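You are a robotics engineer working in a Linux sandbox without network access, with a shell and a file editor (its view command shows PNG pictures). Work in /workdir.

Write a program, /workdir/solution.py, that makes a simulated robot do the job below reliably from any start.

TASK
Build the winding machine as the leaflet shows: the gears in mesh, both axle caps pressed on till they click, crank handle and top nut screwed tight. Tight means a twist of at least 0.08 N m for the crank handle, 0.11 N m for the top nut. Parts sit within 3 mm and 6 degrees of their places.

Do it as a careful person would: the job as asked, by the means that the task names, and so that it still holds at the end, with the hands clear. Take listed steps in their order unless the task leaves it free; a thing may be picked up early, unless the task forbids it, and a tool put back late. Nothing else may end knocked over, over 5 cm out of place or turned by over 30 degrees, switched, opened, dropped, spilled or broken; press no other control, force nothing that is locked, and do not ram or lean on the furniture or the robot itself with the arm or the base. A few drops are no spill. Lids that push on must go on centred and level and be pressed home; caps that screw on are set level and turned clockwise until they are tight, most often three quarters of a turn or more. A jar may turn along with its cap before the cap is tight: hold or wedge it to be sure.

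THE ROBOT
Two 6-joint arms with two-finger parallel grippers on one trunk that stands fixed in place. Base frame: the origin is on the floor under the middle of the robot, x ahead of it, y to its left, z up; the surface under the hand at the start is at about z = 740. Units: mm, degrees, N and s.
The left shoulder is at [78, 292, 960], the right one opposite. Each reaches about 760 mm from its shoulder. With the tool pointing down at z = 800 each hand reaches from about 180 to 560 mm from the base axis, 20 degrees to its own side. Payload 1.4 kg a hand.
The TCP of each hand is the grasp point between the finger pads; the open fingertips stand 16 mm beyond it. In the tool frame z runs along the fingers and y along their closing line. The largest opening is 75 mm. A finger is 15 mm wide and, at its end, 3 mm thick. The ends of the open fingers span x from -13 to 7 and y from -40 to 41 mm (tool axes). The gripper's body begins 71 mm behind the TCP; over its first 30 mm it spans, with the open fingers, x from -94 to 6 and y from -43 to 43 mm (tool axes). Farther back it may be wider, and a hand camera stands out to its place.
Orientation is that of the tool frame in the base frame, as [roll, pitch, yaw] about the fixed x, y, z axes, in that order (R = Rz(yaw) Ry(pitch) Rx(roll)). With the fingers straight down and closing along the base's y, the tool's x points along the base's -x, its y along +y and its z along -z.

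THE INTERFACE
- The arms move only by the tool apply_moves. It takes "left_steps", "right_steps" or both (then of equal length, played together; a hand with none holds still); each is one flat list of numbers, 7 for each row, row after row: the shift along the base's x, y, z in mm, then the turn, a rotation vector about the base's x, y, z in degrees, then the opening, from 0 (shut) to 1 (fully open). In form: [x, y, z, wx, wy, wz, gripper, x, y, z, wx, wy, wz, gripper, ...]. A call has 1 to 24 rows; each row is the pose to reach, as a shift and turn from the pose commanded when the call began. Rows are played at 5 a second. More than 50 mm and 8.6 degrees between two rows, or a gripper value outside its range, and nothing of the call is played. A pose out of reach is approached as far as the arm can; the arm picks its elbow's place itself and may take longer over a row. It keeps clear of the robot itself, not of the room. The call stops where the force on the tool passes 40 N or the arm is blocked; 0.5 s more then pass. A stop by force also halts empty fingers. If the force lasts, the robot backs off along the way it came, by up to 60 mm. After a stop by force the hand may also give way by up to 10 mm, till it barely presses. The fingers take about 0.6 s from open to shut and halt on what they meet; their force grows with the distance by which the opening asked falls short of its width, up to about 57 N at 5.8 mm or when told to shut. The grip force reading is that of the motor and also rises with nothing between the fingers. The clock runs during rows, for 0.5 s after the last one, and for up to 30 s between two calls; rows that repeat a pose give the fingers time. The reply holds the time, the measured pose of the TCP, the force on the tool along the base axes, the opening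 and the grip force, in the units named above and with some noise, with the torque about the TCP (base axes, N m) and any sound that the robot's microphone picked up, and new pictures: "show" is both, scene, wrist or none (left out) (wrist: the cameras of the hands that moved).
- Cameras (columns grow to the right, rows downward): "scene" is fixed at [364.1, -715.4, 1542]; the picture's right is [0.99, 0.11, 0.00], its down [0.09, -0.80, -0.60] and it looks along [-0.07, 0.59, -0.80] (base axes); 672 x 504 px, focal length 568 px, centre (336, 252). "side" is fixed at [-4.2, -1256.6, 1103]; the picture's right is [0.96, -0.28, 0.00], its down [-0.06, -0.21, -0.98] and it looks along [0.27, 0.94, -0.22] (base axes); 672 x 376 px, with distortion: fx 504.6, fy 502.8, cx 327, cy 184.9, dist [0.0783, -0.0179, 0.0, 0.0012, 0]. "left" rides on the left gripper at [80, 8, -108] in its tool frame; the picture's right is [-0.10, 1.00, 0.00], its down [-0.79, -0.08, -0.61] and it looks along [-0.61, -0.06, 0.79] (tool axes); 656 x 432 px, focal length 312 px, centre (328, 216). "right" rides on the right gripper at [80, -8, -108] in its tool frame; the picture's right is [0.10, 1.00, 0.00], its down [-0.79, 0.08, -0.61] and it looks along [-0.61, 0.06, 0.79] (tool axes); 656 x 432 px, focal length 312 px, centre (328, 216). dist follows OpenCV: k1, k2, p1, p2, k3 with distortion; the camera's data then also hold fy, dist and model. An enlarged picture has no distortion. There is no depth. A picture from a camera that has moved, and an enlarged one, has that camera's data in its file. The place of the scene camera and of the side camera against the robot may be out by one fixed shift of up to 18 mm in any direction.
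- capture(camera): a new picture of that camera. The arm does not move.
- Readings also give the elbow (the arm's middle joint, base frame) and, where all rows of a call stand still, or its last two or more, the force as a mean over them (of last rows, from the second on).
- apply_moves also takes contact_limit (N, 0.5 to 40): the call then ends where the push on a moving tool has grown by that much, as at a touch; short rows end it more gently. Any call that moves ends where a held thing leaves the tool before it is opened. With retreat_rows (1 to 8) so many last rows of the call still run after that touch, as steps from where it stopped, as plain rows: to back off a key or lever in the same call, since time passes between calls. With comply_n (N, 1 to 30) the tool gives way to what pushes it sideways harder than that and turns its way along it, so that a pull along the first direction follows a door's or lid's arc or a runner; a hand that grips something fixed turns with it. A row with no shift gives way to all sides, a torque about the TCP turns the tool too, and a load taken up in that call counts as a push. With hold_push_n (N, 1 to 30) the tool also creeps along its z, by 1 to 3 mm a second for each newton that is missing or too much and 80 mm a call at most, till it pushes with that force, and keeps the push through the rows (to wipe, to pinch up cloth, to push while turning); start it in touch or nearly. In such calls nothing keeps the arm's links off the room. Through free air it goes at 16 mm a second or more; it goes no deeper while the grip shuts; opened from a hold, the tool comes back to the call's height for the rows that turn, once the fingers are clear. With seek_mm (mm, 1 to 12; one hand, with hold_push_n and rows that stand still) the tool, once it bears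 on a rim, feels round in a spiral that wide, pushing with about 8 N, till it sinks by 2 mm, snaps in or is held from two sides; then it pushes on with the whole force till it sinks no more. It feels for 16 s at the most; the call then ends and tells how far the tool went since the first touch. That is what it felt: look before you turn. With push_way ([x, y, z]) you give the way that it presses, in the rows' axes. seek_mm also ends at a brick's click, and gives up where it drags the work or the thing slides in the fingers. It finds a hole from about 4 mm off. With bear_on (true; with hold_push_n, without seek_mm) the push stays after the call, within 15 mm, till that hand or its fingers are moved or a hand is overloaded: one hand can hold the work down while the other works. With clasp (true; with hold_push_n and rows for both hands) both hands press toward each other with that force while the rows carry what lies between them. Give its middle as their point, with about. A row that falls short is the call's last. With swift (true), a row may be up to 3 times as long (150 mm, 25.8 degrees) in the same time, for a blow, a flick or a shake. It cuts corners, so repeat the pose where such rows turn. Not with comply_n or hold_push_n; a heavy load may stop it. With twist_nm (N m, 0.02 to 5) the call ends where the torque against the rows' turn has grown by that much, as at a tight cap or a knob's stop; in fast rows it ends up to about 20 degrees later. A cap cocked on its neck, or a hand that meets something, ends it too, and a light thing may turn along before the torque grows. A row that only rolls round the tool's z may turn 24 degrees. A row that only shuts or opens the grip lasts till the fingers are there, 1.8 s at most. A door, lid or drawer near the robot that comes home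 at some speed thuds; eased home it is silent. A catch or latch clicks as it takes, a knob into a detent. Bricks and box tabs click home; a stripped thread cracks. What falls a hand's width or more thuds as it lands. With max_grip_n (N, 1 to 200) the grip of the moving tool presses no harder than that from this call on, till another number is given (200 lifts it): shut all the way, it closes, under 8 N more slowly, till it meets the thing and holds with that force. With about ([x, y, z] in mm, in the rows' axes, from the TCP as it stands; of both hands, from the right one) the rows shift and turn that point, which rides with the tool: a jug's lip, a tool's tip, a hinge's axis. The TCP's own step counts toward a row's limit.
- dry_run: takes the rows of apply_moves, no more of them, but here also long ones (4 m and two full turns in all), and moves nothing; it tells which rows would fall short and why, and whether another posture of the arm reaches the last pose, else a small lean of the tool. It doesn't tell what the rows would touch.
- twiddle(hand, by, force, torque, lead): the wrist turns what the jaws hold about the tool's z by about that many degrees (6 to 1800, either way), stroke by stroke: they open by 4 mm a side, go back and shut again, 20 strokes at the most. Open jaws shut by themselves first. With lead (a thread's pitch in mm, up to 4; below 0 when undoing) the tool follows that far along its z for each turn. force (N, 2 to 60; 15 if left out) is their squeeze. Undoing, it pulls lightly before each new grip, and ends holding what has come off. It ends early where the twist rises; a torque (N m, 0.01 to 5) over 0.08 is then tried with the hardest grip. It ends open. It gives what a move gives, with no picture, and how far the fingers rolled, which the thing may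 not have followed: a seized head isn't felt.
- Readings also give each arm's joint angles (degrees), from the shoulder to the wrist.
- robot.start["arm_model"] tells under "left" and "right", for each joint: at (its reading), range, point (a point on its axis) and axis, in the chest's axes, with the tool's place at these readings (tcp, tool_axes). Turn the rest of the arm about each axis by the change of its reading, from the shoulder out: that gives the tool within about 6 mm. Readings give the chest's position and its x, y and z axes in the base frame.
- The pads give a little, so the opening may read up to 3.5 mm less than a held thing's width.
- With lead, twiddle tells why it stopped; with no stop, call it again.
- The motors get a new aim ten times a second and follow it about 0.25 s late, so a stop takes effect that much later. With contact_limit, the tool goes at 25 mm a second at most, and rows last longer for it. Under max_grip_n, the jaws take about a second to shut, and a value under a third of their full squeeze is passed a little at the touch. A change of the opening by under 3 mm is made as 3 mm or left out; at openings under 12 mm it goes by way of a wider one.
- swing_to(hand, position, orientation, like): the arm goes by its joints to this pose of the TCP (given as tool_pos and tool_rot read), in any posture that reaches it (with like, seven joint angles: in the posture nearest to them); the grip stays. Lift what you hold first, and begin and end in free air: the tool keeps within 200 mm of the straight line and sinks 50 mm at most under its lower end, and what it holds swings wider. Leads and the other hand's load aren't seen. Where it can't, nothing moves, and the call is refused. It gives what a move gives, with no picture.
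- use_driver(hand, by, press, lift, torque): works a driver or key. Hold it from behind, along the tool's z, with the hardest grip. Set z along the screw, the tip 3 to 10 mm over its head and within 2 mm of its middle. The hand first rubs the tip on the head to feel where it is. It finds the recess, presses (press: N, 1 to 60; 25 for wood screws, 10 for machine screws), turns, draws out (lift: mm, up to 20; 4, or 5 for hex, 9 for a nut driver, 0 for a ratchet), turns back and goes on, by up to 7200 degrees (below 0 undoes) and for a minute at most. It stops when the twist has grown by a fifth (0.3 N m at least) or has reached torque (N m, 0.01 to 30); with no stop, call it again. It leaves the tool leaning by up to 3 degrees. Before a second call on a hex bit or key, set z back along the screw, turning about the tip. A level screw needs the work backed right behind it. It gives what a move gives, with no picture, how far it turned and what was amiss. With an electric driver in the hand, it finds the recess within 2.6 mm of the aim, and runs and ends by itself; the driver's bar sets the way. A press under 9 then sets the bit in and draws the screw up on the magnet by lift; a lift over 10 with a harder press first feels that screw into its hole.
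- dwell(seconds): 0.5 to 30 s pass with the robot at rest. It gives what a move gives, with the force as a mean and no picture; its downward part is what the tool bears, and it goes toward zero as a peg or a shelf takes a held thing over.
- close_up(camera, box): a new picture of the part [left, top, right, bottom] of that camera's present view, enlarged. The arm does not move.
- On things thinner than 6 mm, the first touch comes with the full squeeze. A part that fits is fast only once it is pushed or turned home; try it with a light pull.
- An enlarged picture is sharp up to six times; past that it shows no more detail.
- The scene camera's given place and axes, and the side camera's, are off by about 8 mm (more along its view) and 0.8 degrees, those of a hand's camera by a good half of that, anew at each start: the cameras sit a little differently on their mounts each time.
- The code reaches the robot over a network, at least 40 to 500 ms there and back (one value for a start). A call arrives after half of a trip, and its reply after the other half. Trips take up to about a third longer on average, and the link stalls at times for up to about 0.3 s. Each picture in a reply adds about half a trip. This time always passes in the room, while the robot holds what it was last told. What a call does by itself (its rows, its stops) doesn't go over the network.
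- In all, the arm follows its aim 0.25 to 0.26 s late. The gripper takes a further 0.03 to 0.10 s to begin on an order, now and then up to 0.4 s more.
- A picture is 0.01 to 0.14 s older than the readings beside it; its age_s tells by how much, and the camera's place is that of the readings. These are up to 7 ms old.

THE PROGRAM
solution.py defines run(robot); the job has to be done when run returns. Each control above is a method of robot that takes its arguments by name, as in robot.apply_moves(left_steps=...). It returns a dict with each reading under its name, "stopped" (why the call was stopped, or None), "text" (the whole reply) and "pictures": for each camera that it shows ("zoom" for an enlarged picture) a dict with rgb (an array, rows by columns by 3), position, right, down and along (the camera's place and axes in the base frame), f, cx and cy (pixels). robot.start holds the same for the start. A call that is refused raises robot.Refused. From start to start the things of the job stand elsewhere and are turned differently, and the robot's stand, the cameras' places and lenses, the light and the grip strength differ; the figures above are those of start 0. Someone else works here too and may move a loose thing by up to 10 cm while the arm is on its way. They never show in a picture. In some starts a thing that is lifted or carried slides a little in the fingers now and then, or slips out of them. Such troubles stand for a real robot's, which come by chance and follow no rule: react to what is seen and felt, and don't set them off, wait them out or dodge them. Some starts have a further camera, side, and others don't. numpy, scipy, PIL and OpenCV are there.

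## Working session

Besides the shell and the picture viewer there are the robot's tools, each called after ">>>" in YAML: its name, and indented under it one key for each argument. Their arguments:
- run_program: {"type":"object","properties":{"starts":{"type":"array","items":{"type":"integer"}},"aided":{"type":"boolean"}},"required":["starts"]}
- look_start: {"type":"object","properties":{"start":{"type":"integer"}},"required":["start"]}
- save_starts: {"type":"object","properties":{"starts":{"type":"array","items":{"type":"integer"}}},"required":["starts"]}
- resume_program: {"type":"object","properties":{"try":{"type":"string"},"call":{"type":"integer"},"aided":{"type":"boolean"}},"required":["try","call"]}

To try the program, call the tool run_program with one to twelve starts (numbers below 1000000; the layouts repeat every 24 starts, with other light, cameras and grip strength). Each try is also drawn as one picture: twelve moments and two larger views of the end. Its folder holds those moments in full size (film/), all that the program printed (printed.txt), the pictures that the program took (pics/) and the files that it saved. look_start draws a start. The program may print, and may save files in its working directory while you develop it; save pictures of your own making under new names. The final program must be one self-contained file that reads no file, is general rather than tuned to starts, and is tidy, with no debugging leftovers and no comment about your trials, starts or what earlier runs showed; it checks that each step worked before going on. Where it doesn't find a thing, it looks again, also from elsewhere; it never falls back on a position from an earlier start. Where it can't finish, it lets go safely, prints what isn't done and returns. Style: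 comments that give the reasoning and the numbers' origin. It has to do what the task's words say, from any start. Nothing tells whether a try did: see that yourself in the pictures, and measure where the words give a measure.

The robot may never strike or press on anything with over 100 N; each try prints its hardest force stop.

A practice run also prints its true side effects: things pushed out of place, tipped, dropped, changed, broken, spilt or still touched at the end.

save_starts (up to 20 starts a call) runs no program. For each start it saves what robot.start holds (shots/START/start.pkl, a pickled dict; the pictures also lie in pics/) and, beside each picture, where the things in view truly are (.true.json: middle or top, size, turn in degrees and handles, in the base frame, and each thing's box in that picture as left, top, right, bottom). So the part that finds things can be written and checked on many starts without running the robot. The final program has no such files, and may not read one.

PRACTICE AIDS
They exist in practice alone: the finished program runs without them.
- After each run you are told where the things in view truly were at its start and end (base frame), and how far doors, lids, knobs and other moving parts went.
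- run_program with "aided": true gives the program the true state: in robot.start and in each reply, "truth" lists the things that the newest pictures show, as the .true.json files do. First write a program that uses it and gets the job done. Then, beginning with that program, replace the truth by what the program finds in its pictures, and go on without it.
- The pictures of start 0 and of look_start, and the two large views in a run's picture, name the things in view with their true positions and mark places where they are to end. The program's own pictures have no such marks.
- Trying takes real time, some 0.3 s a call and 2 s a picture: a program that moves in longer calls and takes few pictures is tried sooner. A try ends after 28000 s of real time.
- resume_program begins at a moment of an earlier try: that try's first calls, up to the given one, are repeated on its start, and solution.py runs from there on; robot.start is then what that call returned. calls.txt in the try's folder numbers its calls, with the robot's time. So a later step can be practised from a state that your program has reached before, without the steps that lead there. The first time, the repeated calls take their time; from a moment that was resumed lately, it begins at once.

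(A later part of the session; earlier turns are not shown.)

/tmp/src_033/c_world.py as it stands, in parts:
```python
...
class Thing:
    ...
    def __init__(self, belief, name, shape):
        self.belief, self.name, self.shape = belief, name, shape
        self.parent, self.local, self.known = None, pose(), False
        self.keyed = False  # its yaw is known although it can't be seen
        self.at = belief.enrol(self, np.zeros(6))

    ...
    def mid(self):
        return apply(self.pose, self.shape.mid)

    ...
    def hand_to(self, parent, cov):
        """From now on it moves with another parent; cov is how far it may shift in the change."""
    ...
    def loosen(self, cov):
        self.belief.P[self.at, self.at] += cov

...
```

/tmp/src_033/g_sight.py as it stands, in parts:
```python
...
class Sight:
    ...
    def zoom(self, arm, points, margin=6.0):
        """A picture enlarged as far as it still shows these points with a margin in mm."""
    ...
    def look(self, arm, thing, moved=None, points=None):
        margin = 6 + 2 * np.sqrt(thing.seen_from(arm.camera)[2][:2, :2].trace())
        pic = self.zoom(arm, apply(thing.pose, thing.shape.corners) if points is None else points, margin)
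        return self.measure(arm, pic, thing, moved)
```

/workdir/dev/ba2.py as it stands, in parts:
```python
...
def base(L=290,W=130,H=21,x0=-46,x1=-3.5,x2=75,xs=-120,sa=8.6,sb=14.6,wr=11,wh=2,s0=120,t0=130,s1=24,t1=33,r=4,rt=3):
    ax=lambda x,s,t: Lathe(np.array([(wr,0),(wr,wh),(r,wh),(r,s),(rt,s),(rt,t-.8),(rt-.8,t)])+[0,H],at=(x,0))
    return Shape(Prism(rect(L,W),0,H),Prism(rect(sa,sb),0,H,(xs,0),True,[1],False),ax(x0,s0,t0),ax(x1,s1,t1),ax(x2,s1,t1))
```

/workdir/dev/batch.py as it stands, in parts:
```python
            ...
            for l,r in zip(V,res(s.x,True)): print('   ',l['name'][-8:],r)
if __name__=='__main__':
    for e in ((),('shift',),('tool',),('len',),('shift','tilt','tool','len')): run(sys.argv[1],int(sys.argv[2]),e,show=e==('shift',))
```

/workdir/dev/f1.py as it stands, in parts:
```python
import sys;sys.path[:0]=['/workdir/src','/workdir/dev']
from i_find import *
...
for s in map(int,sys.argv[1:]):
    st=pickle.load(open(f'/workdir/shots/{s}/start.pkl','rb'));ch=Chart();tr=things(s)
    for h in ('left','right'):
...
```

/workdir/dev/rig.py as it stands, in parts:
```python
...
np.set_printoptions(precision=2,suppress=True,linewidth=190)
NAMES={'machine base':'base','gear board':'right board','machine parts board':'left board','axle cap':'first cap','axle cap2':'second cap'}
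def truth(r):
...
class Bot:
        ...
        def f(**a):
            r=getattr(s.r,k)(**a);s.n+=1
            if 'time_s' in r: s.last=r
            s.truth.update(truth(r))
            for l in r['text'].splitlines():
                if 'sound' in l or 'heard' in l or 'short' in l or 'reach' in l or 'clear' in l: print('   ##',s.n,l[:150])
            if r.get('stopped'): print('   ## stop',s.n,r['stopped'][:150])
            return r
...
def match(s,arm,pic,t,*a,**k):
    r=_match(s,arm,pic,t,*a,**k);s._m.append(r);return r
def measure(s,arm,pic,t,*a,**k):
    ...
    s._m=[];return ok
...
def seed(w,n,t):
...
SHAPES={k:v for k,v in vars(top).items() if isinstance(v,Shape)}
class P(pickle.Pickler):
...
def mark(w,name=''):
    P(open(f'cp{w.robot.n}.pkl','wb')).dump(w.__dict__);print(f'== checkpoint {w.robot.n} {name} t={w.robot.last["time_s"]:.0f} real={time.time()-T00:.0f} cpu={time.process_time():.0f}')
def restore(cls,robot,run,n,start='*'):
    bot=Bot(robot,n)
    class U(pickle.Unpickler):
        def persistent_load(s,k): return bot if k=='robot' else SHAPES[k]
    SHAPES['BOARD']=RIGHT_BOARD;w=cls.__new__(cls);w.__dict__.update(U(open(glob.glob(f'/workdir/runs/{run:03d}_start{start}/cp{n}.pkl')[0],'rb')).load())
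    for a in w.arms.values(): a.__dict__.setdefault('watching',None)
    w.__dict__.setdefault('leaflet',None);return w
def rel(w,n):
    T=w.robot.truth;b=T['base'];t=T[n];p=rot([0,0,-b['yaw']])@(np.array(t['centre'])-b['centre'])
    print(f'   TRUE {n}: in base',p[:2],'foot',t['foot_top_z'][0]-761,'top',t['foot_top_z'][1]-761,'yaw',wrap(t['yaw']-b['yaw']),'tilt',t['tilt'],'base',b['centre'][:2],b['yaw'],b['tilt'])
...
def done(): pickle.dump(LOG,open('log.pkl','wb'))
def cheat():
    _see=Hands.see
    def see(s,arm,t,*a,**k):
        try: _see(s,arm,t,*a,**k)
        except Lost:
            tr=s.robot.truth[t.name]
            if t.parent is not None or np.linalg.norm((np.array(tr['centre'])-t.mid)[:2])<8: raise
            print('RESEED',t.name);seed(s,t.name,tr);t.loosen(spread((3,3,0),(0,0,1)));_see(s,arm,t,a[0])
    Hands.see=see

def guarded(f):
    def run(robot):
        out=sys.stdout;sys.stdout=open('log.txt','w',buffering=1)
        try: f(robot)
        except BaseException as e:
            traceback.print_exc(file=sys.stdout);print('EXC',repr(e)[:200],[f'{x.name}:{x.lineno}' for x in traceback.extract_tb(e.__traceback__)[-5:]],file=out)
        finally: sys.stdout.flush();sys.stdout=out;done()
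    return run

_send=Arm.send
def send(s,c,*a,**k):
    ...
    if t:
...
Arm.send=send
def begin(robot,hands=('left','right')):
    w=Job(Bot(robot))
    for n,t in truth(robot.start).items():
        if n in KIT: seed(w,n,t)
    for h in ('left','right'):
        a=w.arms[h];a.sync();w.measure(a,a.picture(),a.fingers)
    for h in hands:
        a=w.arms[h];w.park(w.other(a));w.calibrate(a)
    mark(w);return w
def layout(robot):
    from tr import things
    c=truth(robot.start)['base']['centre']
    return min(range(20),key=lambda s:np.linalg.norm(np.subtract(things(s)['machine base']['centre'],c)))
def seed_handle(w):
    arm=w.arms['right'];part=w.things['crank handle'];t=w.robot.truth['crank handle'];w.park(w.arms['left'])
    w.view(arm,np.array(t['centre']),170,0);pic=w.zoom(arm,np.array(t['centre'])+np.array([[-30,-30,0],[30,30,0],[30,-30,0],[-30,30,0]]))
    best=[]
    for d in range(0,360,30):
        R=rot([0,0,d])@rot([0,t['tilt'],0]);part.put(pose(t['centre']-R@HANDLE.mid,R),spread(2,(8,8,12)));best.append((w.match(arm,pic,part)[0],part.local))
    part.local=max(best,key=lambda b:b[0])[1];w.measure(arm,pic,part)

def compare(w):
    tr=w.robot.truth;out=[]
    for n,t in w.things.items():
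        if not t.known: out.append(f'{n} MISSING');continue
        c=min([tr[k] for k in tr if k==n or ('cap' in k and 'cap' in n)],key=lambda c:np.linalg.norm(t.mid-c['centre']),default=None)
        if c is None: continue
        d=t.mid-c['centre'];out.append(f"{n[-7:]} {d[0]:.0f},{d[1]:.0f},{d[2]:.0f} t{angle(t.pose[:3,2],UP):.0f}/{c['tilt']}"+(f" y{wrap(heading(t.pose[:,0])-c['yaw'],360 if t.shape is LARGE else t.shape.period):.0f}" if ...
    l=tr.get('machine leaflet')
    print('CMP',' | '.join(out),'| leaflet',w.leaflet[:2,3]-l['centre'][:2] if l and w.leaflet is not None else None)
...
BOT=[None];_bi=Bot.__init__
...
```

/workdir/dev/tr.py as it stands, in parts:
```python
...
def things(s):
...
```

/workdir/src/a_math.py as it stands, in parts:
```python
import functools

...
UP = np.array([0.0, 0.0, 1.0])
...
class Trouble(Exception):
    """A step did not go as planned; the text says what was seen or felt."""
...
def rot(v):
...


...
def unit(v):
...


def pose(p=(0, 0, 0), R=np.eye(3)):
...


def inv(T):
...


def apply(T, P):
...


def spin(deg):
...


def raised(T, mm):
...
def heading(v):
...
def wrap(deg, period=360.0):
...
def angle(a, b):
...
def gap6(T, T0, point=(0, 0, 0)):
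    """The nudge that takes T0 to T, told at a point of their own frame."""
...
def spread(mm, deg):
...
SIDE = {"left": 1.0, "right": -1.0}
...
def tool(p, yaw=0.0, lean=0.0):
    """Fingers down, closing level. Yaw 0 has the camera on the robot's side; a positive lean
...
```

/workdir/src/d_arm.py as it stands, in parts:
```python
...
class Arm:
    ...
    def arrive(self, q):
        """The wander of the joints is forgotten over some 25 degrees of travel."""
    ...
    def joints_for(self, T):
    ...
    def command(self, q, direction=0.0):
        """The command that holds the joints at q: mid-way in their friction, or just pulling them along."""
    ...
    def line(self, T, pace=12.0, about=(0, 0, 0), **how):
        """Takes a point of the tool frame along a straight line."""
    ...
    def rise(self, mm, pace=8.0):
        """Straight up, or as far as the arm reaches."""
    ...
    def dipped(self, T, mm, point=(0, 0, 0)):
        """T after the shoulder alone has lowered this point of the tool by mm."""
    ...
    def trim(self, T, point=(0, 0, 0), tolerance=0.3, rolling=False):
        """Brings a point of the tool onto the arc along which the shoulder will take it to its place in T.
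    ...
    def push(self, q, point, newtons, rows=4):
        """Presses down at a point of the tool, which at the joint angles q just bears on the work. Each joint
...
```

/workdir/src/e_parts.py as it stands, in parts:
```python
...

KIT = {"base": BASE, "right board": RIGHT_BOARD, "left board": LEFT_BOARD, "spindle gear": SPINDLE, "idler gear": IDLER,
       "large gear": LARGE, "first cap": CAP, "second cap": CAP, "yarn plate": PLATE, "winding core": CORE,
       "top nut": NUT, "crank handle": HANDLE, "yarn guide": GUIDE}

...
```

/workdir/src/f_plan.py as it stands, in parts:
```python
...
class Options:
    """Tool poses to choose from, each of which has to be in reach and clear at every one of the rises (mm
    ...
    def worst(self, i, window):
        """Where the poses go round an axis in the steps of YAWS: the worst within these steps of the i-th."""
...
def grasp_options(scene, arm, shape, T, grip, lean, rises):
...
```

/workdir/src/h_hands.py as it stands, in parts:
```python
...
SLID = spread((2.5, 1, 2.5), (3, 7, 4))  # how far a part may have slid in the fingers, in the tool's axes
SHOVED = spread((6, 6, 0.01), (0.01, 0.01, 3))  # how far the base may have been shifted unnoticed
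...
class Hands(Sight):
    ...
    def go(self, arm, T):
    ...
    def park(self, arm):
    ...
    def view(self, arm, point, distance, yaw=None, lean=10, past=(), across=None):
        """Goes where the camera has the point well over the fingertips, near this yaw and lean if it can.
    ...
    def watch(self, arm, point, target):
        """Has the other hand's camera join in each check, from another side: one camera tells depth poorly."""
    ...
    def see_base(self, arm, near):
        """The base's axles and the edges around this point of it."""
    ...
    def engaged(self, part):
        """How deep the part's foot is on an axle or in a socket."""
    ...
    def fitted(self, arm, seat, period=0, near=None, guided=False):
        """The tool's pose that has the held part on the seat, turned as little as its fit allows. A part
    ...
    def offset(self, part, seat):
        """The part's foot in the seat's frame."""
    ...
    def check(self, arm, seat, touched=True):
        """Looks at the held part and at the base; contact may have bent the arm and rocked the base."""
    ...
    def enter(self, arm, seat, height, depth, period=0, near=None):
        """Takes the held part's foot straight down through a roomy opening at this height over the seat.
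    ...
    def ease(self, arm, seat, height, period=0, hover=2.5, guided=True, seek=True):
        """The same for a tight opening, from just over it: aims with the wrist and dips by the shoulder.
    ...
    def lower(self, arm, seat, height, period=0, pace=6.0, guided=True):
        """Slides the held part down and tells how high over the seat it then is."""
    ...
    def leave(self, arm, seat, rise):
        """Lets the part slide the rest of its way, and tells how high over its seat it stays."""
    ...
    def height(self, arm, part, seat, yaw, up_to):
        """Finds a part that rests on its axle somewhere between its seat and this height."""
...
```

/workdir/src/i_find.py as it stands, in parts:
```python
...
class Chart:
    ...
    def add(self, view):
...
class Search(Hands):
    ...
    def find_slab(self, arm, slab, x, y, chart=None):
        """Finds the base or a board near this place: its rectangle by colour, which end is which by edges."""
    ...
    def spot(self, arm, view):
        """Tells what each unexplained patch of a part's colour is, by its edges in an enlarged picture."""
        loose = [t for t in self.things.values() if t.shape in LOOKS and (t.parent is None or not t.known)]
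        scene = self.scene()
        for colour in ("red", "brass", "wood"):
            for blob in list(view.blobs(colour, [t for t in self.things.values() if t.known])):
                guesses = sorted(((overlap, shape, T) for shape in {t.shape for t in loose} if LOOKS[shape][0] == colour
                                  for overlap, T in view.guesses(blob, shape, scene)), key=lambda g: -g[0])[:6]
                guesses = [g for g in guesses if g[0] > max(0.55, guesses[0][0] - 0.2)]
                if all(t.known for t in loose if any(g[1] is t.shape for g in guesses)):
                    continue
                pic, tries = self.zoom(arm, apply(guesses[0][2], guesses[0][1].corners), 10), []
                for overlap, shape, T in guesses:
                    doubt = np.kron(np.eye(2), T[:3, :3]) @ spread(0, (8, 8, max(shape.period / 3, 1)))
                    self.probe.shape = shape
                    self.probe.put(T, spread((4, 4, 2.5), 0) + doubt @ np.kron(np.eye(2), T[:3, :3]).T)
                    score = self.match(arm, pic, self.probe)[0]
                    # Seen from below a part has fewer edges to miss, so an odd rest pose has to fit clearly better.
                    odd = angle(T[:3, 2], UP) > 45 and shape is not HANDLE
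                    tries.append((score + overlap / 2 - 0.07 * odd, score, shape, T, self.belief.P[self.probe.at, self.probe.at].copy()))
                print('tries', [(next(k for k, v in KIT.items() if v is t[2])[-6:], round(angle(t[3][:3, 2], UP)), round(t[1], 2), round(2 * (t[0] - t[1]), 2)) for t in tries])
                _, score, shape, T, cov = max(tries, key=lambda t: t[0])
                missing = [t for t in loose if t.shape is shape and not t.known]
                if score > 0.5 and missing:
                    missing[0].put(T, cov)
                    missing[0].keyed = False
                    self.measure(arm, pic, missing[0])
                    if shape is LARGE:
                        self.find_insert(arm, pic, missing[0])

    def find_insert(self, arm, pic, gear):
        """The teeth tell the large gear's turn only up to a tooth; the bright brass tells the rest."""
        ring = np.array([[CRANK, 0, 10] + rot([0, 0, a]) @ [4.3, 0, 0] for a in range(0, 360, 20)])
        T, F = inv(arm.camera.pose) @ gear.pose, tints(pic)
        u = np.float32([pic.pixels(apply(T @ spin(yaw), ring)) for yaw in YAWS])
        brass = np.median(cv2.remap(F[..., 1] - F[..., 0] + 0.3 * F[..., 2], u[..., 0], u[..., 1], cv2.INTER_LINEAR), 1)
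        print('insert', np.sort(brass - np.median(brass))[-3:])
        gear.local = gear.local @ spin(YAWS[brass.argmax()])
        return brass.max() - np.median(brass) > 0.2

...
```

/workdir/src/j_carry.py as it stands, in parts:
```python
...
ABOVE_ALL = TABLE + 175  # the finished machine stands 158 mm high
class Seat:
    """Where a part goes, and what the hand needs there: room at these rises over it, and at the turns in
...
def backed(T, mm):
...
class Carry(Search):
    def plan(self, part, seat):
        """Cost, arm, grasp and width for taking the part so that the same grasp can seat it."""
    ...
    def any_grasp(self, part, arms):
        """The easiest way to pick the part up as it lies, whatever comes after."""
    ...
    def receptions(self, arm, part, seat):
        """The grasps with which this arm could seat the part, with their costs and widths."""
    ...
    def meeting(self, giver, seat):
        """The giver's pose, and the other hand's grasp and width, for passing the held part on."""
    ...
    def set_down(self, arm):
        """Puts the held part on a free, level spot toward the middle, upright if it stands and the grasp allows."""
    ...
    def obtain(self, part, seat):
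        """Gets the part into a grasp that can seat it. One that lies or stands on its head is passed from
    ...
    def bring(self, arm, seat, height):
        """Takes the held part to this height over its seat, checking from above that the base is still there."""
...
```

```bash
cd /workdir; cat > src/k_job.py <<'E'
from j_carry import *

# ---------------------------------------------------------------- the leaflet's steps

TEETH = {SPINDLE: 12, IDLER: 16, LARGE: 36}
WASHER = DECK + 2  # the gears rest on washers
HOME = 2.0  # a part seen no higher than this over its seat is home; the task allows 3 mm
TURNED = spread((2, 2, 1), 0.2)  # how far a stroke may shift what it turns


def quarters(yaw):
    return np.where(yaw % 90, np.inf, 0)


class Steps(Carry):
    def on_base(self, x, z):
        return lambda: self.base.pose @ pose([x, 0, z])

    def on_spindle(self, z):
        return lambda: self.things["spindle gear"].pose @ pose([0, 0, z])

    def meshing(self, shape, x, mate):
        """The seat that is turned so that a tooth faces a gap of the mate, which lies toward -x."""
        def place():
            yaw = heading((inv(self.base.pose) @ mate.pose)[:3, 0])
            return self.on_base(x, WASHER)() @ spin(180 - (TEETH[mate.shape] * yaw + 180) / TEETH[shape])

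        def awkward(yaw):
            """The crank's insert should end up well away from the spindle and within a hand's easy reach."""
            turn = np.radians(yaw)[..., None]
            P = apply(place(), CRANK * (np.cos(turn) * [1, 0, 0] + np.sin(turn) * [0, 1, 0]))
            stack = np.linalg.norm(P - self.on_base(TALL_X, WASHER)()[:3, 3], axis=-1)
            reach = np.hypot(P[..., 0] - 60, np.abs(P[..., 1]) - 300)
            return sum((np.maximum(excess, 0) / 15) ** 2 for excess in (145 - stack, reach - 440, 320 - P[..., 0]))

        return Seat(place, (0, 20, 50), awkward if shape is LARGE else np.zeros_like, (-1, 0, 1))

    # -- parts that slide on; the heights are those of the openings over each seat

    def put_spindle(self, arm, seat):
        there = self.bring(arm, seat, 145)
        self.enter(arm, seat, 127.5, 6.5, near=there)
        self.ease(arm, seat, 118)
        self.lower(arm, seat, 4)
        self.leave(arm, seat, 85)

    def put_gear(self, arm, seat):
        part, pitch = arm.held, 360 / TEETH[arm.held.shape]
        mate = self.things["idler gear" if part.shape is LARGE else "spindle gear"]
        self.bring(arm, seat, 52)
        self.check(arm, seat(), False)
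        self.enter(arm, seat, 31.5, 6.5, pitch)
        self.ease(arm, seat, 22)
        for miss in (0, 0.3, -0.3):
            def turned():
                return seat() @ spin(miss * pitch)

            self.lower(arm, turned, 13, pitch, pace=3)
            self.look(arm, mate, spread(0.1, (0.3, 0.3, 4)))
            arm.trim(raised(self.fitted(arm, turned(), pitch, guided=True), 12), part.local[:3, 3], 0.3, rolling=True)
            if self.lower(arm, turned, 0, pitch, pace=3) < 6:
                break
        self.leave(arm, seat, 40)

    def put_plate(self, arm, seat):
        self.bring(arm, seat, 105)
        self.check(arm, seat(), False)
        self.enter(arm, seat, 27.4, 7, 90)
        self.lower(arm, seat, 5, 90, pace=4)
        self.leave(arm, seat, 85)

    def read_recess(self, arm):
        """Shows the core's underside to the other hand's camera, to see how its square recess is turned."""
        part, other, s = arm.held, self.other(arm), SIDE[arm.hand]
        Ts = np.array([pose([x, 70 * s, 1020], rot([-50 * s, 0, 0])) @ spin(yaw) @ inv(part.local)
                       for x in (340, 300, 380) for yaw in YAWS])
        self.go(arm, Options(self.scene(), arm, Ts, arm.gap).best()[1])
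        self.see(arm, part, SLID)
        self.view(other, part.pose[:3, 3], 215, 85 * s, 65)
        pic, tries = self.zoom(other, apply(part.pose, CORE.corners), 15), []
        self.measure(other, pic, part, SLID)
        local = part.local
        for yaw in range(0, 90, 8):
            part.put(local @ spin(yaw), spread(0.5, 4), arm)
            tries.append((self.match(other, pic, part)[0], part.local))
        print('recess', np.round([t[0] for t in tries], 2))
        part.local = max(tries, key=lambda t: t[0])[1]
        if not self.measure(other, pic, part):
            raise Trouble("the core's recess is not to be seen")
        self.park(other)

    def put_core(self, arm, seat):
        self.read_recess(arm)
        self.bring(arm, Seat(seat, seat.rises, quarters), 88)
        self.check(arm, seat(), False)
        self.enter(arm, seat, 71.2, 12, 90)
        self.enter(arm, seat, 11.4, 6, 90)
        self.lower(arm, seat, 0, 90, pace=3)
        self.leave(arm, seat, 45)

    def put_guide(self, arm, seat):
        self.bring(arm, seat, 45)
        self.check(arm, seat(), False)
        self.enter(arm, seat, 15, 5, 180)
        self.lower(arm, seat, -1, 180, pace=3)
        self.leave(arm, seat, 50)

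    # -- caps

    def hover(self, arm, seat, height):
        arm.line(raised(self.fitted(arm, seat()), height), about=PAD)
        self.check(arm, seat(), False)

    def snap(self, arm, point):
        """Presses ever harder, short of the robot's 40 N stop, and tells whether a click was heard."""
        q, arm.sounds = arm.q, []
        for newtons in (10, 18, 25, 32):
            if not arm.sounds:
                arm.push(q, point, newtons)
                print('push', newtons, arm.reply[arm.hand + '_force'], arm.sounds)
        arm.push(arm.q, point, 0)
        return bool(arm.sounds)

    def put_cap(self, arm, seat):
        part = arm.held
        self.bring(arm, seat, 35)
        self.hover(arm, seat, 18)
        self.ease(arm, seat, 8.5, guided=False)
        arm.dip(self.offset(part, seat())[2] + 1, part.local[:3, 3])
        arm.grip(0)
        if self.snap(arm, part.local[:3, 3]):
            self.fast.add(part)
        self.leave(arm, seat, 35)

    def press_cap(self, part, seat):
        """A cap that slid in the fingers before it clicked is pressed home with their shut tips."""
        tip, scene, found = np.array([1.0, 0, 15]), self.scene(part), []
        Ts = np.array([tool(apply(part.pose, [0, 0, 13.6]), yaw, lean) @ pose(-tip) for yaw in YAWS for lean in (0, 12, 24)])
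        for arm in self.arms.values():
            found.append((*Options(scene, arm, Ts, 0, (-3, 35), np.tile([0, 1, 3], 36)).best(), arm))
        _, T, arm = min(found, key=lambda f: f[0])
        if T is None:
            raise Trouble(f"no hand has room to press the {part.name}")
        T = inv(part.pose) @ T
        self.park(self.other(arm))
        self.go(arm, raised(part.pose @ T, 35))
        self.see_base(arm, part.mid)
        arm.grip(0)
        arm.line(arm.dipped(part.pose @ T, -4, tip), 7, tip)
        arm.trim(part.pose @ T, tip, 0.7)
        arm.dip(gap6(arm.pose, part.pose @ T, tip)[2] + 1.5, tip)
        clicked = self.snap(arm, tip)
        arm.rise(35)
        arm.grip(45)
        if self.height(arm, part, seat, 0, 8) < 0.5 or clicked:
            self.fast.add(part)

    # -- threads

    def lifts(self, arm):
        """A light pull: tells whether the held part comes up with it."""
        low = arm.pose[2, 3]
        arm.line(raised(arm.pose, 7), 3, free=False)
        print('rose', arm.pose[2, 3] - low)
        if arm.pose[2, 3] - low > 3.5:
            return True
        arm.line(raised(arm.pose, low - arm.pose[2, 3]), 3, free=False)
        return False

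    def start_thread(self, arm, seat, height):
        """Sets the held part on its thread and turns it until a light pull no longer lifts it."""
        part = arm.held
        for _ in range(4):
            self.hover(arm, seat, height + 9)
            goal = raised(self.fitted(arm, seat()), height)
            arm.line(arm.dipped(goal, -3, part.local[:3, 3]), 3, part.local[:3, 3])
            self.check(arm, seat(), False)
            arm.trim(raised(self.fitted(arm, seat()), height), part.local[:3, 3], 0.22)
            arm.dip(self.offset(part, seat())[2] - height + 4, part.local[:3, 3])
            self.check(arm, seat())
            start = raised(self.fitted(arm, seat()), self.offset(part, seat())[2] - 3)
            arm.turn(seat(), inv(seat()) @ start, 0, -40, free=False, relax=False)
            if not self.lifts(arm):
                self.check(arm, seat())
                self.leave(arm, seat, 35)
                return
            arm.rise(10)
            arm.turn(seat(), inv(seat()) @ arm.pose, 0, 40)
        raise Trouble(f"the {part.name} does not take its thread")

    def put_nut(self, arm, seat):
        self.bring(arm, seat, 40)
        self.start_thread(arm, seat, 10.5)

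    def see_crank(self):
        """The gears may have turned since they were put on."""
        gear = self.things["large gear"]
        for arm in sorted(self.arms.values(), key=lambda a: -gear.mid[1] * SIDE[a.hand]):
            self.park(self.other(arm))
            if self.view(arm, gear.mid, 260, -30 * SIDE[arm.hand], 0, [self.things[n] for n in ("yarn plate", "winding core")]):
                self.see(arm, self.base, SHOVED)
                gear.loosen(spread(0, (0, 0, 4)))
                pic = self.zoom(arm, apply(gear.pose, LARGE.corners))
                if self.measure(arm, pic, gear) and self.find_insert(arm, pic, gear):
                    return
        raise Trouble("the large gear's insert is not to be seen")

    def put_handle(self, arm, seat):
        self.bring(arm, seat, 40)
        self.watch(arm, apply(seat(), [0, 0, 20]), self.things["large gear"])
        self.start_thread(arm, seat, 8)

    def surround(self, part):
        """Puts an open hand at the start of the best clockwise stroke that has room; gives arm, grasp and degrees."""
        part.local = pose(part.local[:3, 3])
        scene, grip, best = self.scene(part), GRIPS[part.shape][0], (0,)
        for lean in (0, 15, -15, 25, 35, -30):
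            for arm in self.arms.values():
                options = grasp_options(scene, arm, part.shape, part.pose, grip, lean, (-6, 5, 35))
                for i, n in ((i, n) for i in range(36) for n in range(4, 17, 2)):
                    worth = n * (1 - abs(lean) / 70)
                    if worth > best[0]:
                        worth /= 1 + options.worst(i, range(-n, 1)) / 12
                    if worth > best[0]:
                        best = worth, arm, inv(part.pose) @ options.Ts[i], 10 * n
        if not best[0]:
            raise Trouble(f"no hand has room to turn the {part.name}")
        _, arm, G, span = best
        print('stroke', arm.hand, span, angle(G[:3, 2], -UP))
        self.park(self.other(arm))
        arm.grip(grip[1] + OPEN + 6)
        self.go(arm, raised(part.pose @ G, 35))
        self.see_base(arm, part.mid)
        self.see(arm, part, 9 * TURNED)
        arm.line(raised(part.pose @ G, 12), about=PAD)
        self.see(arm, part, TURNED)
        arm.line(part.pose @ G, 5, PAD)
        return arm, G, span

    def tighten_nut(self, part, seat):
        """The nut runs 6.5 turns of 1 mm. Once it is home the pads slip on it, and squeezing with 35 N they
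        slip at about 0.27 N m, over twice what is asked. So it is tight when further strokes don't lower it."""
        arm, G, span = self.surround(part)
        heights, back = [], int(np.ceil(400 / span))
        while self.turned[part] < 12 * 360:
            part.loosen(spread((0, 0, 0.8), 0))
            self.base.loosen(spread((0.5, 0.5, 0), (0, 0, 0.3)))
            self.see(arm, part, TURNED)
            heights.append(self.offset(part, seat())[2])
            print('turned', self.turned[part], f'{heights[-1]:.2f}', arm.reply[arm.hand + '_wrist_torque'])
            if (self.turned[part] > 7.5 * 360 and heights[-1] < HOME and len(heights) > back
                    and heights[-1 - back] - heights[-1] < 0.5):
                self.fast.add(part)
                break
            axis = pose(part.pose[:3, 3], self.base.pose[:3, :3])
            arm.grip(0, 35)
            arm.turn(axis, G, 0, -span, free=False)
            self.turned[part] += span
            arm.grip(arm.gap + OPEN + 2)
            arm.turn(axis, G, -span, 0)
        arm.rise(35)

    def tighten_handle(self, part, seat):
        """The handle runs about four turns. Once it is home it takes the gear along, which drags the hand
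        sideways; the arm resists 10 mm of that with about 4 N, which on the crank's 38 mm is 0.15 N m.
        Turning in short steps stops the hand before it is dragged much farther."""
        gear, planned = self.things["large gear"], None
        while part not in self.fast and self.turned[part] < 9 * 360:
            if planned is None:
                (arm, G, span), planned = self.surround(part), part.mid
            part.loosen(spread(1, 0))
            self.see(arm, part, TURNED)
            axis, out = pose(part.pose[:3, 3], self.base.pose[:3, :3]), []
            clockwise = unit(np.cross(part.mid - gear.mid, UP))
            arm.grip(0, 40)
            for end in range(20, span + 1, 20):
                arm.turn(axis, G, 20 - end, -end, free=False, relax=False)
                self.turned[part] += 20
                drag = (apply(arm.pose, PAD) - part.mid) * [1, 1, 0]
                out.append(f"{drag @ clockwise:.1f}/{np.linalg.norm(drag):.0f}:{arm.reply[arm.hand + '_wrist_torque'][2]:.2f}")
                if drag @ clockwise > 10 or np.linalg.norm(drag) > 14:
                    if self.turned[part] > 2.5 * 360:
                        self.fast.add(part)
                    break
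            print('turned', self.turned[part], f'{part.local[2, 3]:.1f}', *out)
            arm.send([arm.command(arm.q)])
            arm.grip(arm.gap + OPEN + 2)
            part.local = inv(self.base.pose) @ pose(drag) @ part.pose
            if end < span or part in self.fast or np.linalg.norm((part.mid - planned)[:2]) > 5:
                arm.rise(45)
                planned = None
            else:
                arm.turn(pose(drag) @ axis, G, -span, 0)
E
cat > src/l_run.py <<'E'
from k_job import *

# ---------------------------------------------------------------- the whole job, and what to do when a step fails


class Job(Steps):
    def __init__(self, robot):
        super().__init__(robot)
        self.fast, self.turned = set(), collections.Counter()
        spindle, idler, large = (self.things[name + " gear"] for name in ("spindle", "idler", "large"))
        screwing = dict(window=(0, -2, -4))
        # In the leaflet's order: part, seat, how it is put there, and how it is made fast.
        self.steps = [
            ("spindle gear", Seat(self.on_base(TALL_X, WASHER), (5, 40, 80, 145)), self.put_spindle, None),
            ("idler gear", self.meshing(IDLER, IDLER_X, spindle), self.put_gear, None),
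            ("large gear", self.meshing(LARGE, LARGE_X, idler), self.put_gear, None),
            ("first cap", Seat(self.on_base(IDLER_X, DECK + 24.5), (0, 15, 35)), self.put_cap, self.press_cap),
            ("second cap", Seat(self.on_base(LARGE_X, DECK + 24.5), (0, 15, 35)), self.put_cap, self.press_cap),
            ("yarn plate", Seat(self.on_spindle(40.3), (6, 40, 105), quarters), self.put_plate, None),
            ("winding core", Seat(self.on_spindle(56.3), (0, 40, 88), window=(-5, -2, 0, 2, 5)), self.put_core, None),
            ("top nut", Seat(self.on_base(TALL_X, DECK + 118), (5, 20, 40), **screwing), self.put_nut, self.tighten_nut),
            ("crank handle", Seat(lambda: pose(apply(large.pose, [CRANK, 0, 2]), self.base.pose[:3, :3]), (4, 20, 40),
                                  **screwing), self.put_handle, self.tighten_handle),
            ("yarn guide", Seat(self.on_base(SOCKET_X, DECK - 15), (0, 20, 45),
                                lambda yaw: np.where(yaw % 180, np.inf, 0)), self.put_guide, None)]

    def holder(self):
        return next((arm for arm in self.arms.values() if arm.held), None)

    def free_hands(self, seat):
        """Gets both hands out of whatever they touch. A part that is fast is left on, a loose one lifted off."""
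        for arm in self.arms.values():
            part, arm.watching = arm.held, None
            arm.send([arm.command(arm.q)])
            if part and part.parent is not arm:
                arm.held = None
            elif part and arm.gap < 8:
                part.hand_to(None, spread(0, 0))
                arm.held, part.known = None, False
        for arm in sorted(self.arms.values(), key=lambda a: a.held is not None):
            part = arm.held
            if part and self.engaged(part) > 0 and not self.lifts(arm):
                self.leave(arm, seat, 40)
            elif part:
                arm.rise(self.engaged(part) + 30)
            else:
                arm.grip(min(max(arm.gap, 30) + OPEN, 75))
                arm.line(backed(arm.pose, 12), 6, free=False) if arm.pose[2, 2] > -0.5 else None
                arm.rise(np.clip(ABOVE_ALL - arm.pose[2, 3], 10, 80))

    def recover(self, part, seat, regrip):
        self.free_hands(seat)
        holder = self.holder()
        if holder and not any(self.look(holder, part, doubt) for doubt in (SLID, 9 * SLID)):
            regrip = True
        arm = self.other(holder) if holder else self.arms["left" if self.base.mid[1] > 0 else "right"]
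        self.find_slab(arm, self.base, *self.base.pose[:2, 3])
        if holder:
            self.park(arm)
            if regrip:
                self.set_down(holder)
        elif part.parent is self.base:
            self.view(arm, part.mid, 260)
            try:
                self.height(arm, part, seat, heading((inv(seat()) @ part.pose)[:3, 0]), self.offset(part, seat())[2] + 4)
            except Lost:
                part.hand_to(None, spread(0, 0))

    def build(self, name, seat, put, fasten):
        part = self.things[name]

        def placed():
            return part.parent is self.base and (fasten or self.offset(part, seat())[2] < HOME)

        for attempt in range(6):
            try:
                if attempt:
                    self.recover(part, seat, attempt % 2 == 0)
                if part.shape is HANDLE and not placed() and not self.holder():
                    self.see_crank()
                if not placed():
                    put(self.holder() or self.obtain(part, seat), seat)
                if fasten and part not in self.fast:
                    fasten(part, seat)
                if placed() and (not fasten or part in self.fast):
                    return
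                print(f"The {name} is not home yet.")
            except (Trouble, self.robot.Refused) as trouble:
                print(f"At the {name}: {trouble}.")
        raise Trouble(f"the {name} could not be fitted")
E
python3 - <<'E'
import re
def sub(f,*pairs):
    s=open(f).read()
    for a,b in zip(pairs[::2],pairs[1::2]):
        assert a in s,(f,a)
        s=s.replace(a,b)
    open(f,'w').write(s)
sub('/workdir/src/a_math.py','import functools','import collections\nimport functools')
sub('/workdir/src/c_world.py',"        self.keyed = False  # its yaw is known although it can't be seen\n",'')
sub('/workdir/src/i_find.py',"                    missing[0].keyed = False\n",'')
s=open('/workdir/dev/rig.py').read()
i=s.index('def cheat');j=s.index('def guarded');s=s[:i]+s[j:]
i=s.index('def begin');j=s.index('def layout');s=s[:i]+s[j:]
i=s.index('def seed_handle');j=s.index('def compare');s=s[:i]+s[j:]
i=s.index('_send=Arm.send');j=s.index('def layout');s=s[:i]+s[j:]
s=s.replace(".dump(w.__dict__)",".dump({k:v for k,v in w.__dict__.items() if k!='steps'})")
i=s.index("    SHAPES['BOARD']");j=s.index("def rel(")
s=s[:i]+'''    d=U(open(glob.glob(f'/workdir/runs/{run:03d}_start{start}/cp{n}.pkl')[0],'rb')).load()
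    return revive(cls,d)
def revive(cls,d):
    w=cls.__new__(cls);w.__dict__.update(d);o=Steps.__init__;Steps.__init__=lambda s,r:None
    try: cls.__init__(w,None)
    finally: Steps.__init__=o
    w.__dict__.update(d);return w
def whole(w,first=0,last=10):
    for st in w.steps[first:last]:
        print('=====',st[0]);w.build(*st)
        try: rel(w,st[0])
        except KeyError: pass
        mark(w)
'''+s[j:]
s=s.replace("T=w.robot.truth;b=T['base'];t=T[n];","T=w.robot.truth;b=T['base'];t=T[n] if 'cap' not in n else min([T['first cap'],T['second cap']],key=lambda c:np.linalg.norm(w.things[n].mid-c['centre']));")
s+='''
_ti=Trouble.__init__
def ti(s,*a):
    _ti(s,*a);print('TROUBLE',BOT[0] and BOT[0].n,*a,[f'{x.name}:{x.lineno}' for x in traceback.extract_stack()[:-1] if 'src' in x.filename][-6:])
Trouble.__init__=ti
'''
open('/workdir/dev/rig.py','w').write(s)
E
cat > dev/feas.py <<'E'
"""offline: which parts have a direct plan / hand-over in each layout (truth seeded)"""
import sys;sys.path.insert(0,'/workdir/dev')
from rig import *
from tr import things
class R: pass
def world(s):
    r=R();r.start=pickle.load(open(f'/workdir/shots/{s}/start.pkl','rb'));w=Job(r);tr=things(s);rnd=np.random.default_rng(s)
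    for k,t in tr.items():
        n=NAMES.get(k,k)
        if n in KIT:
            seed(w,n,t);p=w.things[n]
            if t['tilt']>3:
                # lean away from the nearest board's middle
                b=min([tr[b] for b in tr if 'board' in b],key=lambda b:np.linalg.norm(np.subtract(b['centre'],t['centre'])))
                d=rot([0,0,-b['yaw']])@np.subtract(t['centre'],b['centre']);e=np.abs(d[:2])-[110,140];d=np.eye(3)[e.argmax()]*np.sign(d[e.argmax()])
                a=heading(d)+b['yaw'] if t['tilt']<45 else rnd.uniform(0,360)
                Rm=rot([0,0,a])@rot([0,t['tilt'],0]);p.local=pose(t['centre']-Rm@p.shape.mid,Rm)
    l=tr.get('machine leaflet');x=l['centre'][0] if l else tr['gear board']['centre'][0]+270
    w.leaflet=pose([x-96,l['centre'][1] if l else -50,740],rot([0,27,0]))
    for a in w.arms.values(): a.arrive(a.joints_for(tool([270,400*SIDE[a.hand],970])))
    return w
def put_in(w,part,seat,T=None):
    part.put(inv(w.base.pose)@(seat() if T is None else T),spread(.1,.1),w.base)
if __name__=='__main__':
  for s in map(int,sys.argv[1:]):
    w=world(s);out=[]
    for name,seat,put,fasten in w.steps:
        part=w.things[name];c=time.time()
        if not part.known: out.append('?');put_in(w,part,seat);continue
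        up=angle(part.pose[:3,2],UP)<45;cost,d=w.plan(part,seat) if up else (0,None);T=None
        if d:
            o=f'{d[0].hand[0]}{cost:.0f}@{angle(d[1][:3,2],-UP):.0f}'
            if part.shape is LARGE:
                Ts=np.array([seat()@spin(y)@d[1] for y in YAWS]);T=Options(w.scene(part),d[0],Ts,d[2]+OPEN,seat.rises).best(seat.window,seat.turned(wrap(YAWS)))[1]@inv(d[1])
        else:
            givers=[a for a in w.arms.values() if not up and any(w.receptions(w.other(a),part,seat))]
            p=w.any_grasp(part,givers) or w.any_grasp(part,w.arms.values())
            if not p: o='NONE'
            elif p[0] in givers:
                a=p[0];part.put(inv(p[1]),spread(1,1),a);a.held=part;a.gap=p[2];m=w.meeting(a,seat);a.held=None
                o=f'pass{a.hand[0]}'+('' if m else 'FAIL')
            else: o='MOVE'+p[0].hand[0]+('' if any(any(w.receptions(a,part,seat)) for a in w.arms.values()) else 'NOSEAT')
        out.append(name.split()[0 if 'gear' in name else 1][:4]+':'+o+(f'({time.time()-c:.0f}s)' if time.time()-c>6 else ''));put_in(w,part,seat,T)
    print(s,*out,flush=True)
E
(timeout 560 python3 dev/feas.py 0 1 2 3 4 5 6 7 8 9 > /tmp/a.txt 2>&1 &  timeout 560 python3 dev/feas.py 10 11 12 13 14 15 16 17 18 19 > /tmp/b.txt 2>&1; wait); cat /tmp/a.txt /tmp/b.txt
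```

```text
0 spin:r2@20 idle:r1@10 larg:r1@0 cap:r2@10 cap:r3@10 plat:l2@30 core:r3@30 nut:l1@20 hand:passr guid:MOVEl
1 spin:r3@30 idle:l3@40 larg:r2@30 cap:l4@30 cap:r5@20 plat:l2@30 core:l3@30 nut:l4@40 hand:passr guid:MOVEl
2 spin:r2@30 idle:r4@10 larg:r18@50 cap:r3@10 cap:r3@10 plat:l2@30 core:r4@40 nut:l3@40 hand:NONE guid:l2@10
3 spin:r2@10 idle:r0@0 larg:r1@0 cap:r2@10 cap:r4@20 plat:l2@30 core:l2@30 nut:l2@30 hand:NONE guid:l1@10
4 spin:r3@40 idle:r0@0 larg:r17@20 cap:r2@10 cap:r4@20 plat:l2@20 core:l2@30 nut:r8@50 hand:passr guid:l1@10
5 spin:l1@10 idle:r5@20 larg:r2@20 cap:r3@10 cap:r4@20 plat:l2@15 core:l1@10 nut:l1@0 hand:passr guid:l1@0
6 spin:r1@20 idle:r0@0 larg:r5@0 cap:r2@10 cap:passr plat:l3@40 core:MOVEl nut:r4@40 hand:passr guid:l7@50
7 spin:r2@20 idle:r2@15 larg:r1@0 cap:r3@10 cap:r5@30 plat:l2@30 core:r2@20 nut:l3@30 hand:passr guid:l2@10
8 spin:r2@20 idle:r0@0 larg:r0@0 cap:r4@30 cap:r7@40 plat:r2@30 core:l3@30 nut:r1@20 hand:MOVEr guid:l1@10
9 spin:r2@20 idle:r3@20 larg:r0@0 cap:r3@10 cap:r4@20 plat:r2@30 core:l4@40 nut:r2@30 hand:passr guid:MOVEl
10 spin:r3@30 idle:r4@40 larg:r1@20 cap:r4@10 cap:r4@20 plat:l5@50 core:MOVEl nut:r2@30 hand:NONE guid:NONE
11 spin:r1@20 idle:r4@40 larg:r1@0 cap:r3@10 cap:r3@10 plat:l2@20 core:l3@30 nut:l1@20 hand:passrFAIL guid:l2@20
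12 spin:r6@50 idle:r3@40 larg:r4@30 cap:r4@30 cap:r3@10 plat:l2@30 core:l4@40 nut:l2@30 hand:NONE guid:l6@50
13 spin:r2@10 idle:r0@0 larg:r2@10 cap:r2@10 cap:r3@10 plat:l2@30 core:l2@20 nut:l2@20 hand:passr guid:l1@0
14 spin:l1@20 idle:r2@10 larg:r20@20 cap:r2@10 cap:r4@20 plat:l2@20 core:l2@20 nut:l1@10 hand:NONE guid:l2@0
15 spin:r2@30 idle:r1@10 larg:r65@40 cap:r3@10 cap:r5@30 plat:l2@30 core:l6@50 nut:l1@20 hand:passr guid:NONE
16 spin:r1@10 idle:r0@0 larg:r3@10 cap:r11@50 cap:r5@30 plat:l2@30 core:r1@20 nut:l2@30 hand:NONE guid:l3@30
17 spin:r1@20 idle:r4@20 larg:r18@0 cap:r6@15 cap:r3@10 plat:r2@30 core:l3@30 nut:l4@20 hand:NONE guid:l4@30
18 spin:r3@30 idle:r4@40 larg:r0@0 cap:r3@10 cap:r4@20 plat:l2@30 core:l1@20 nut:l2@30 hand:passr guid:l1@0
19 spin:r2@20 idle:r3@15 larg:r1@0 cap:r3@10 cap:r4@10 plat:l2@20 core:r6@40 nut:l2@20 hand:passr guid:l5@40
```

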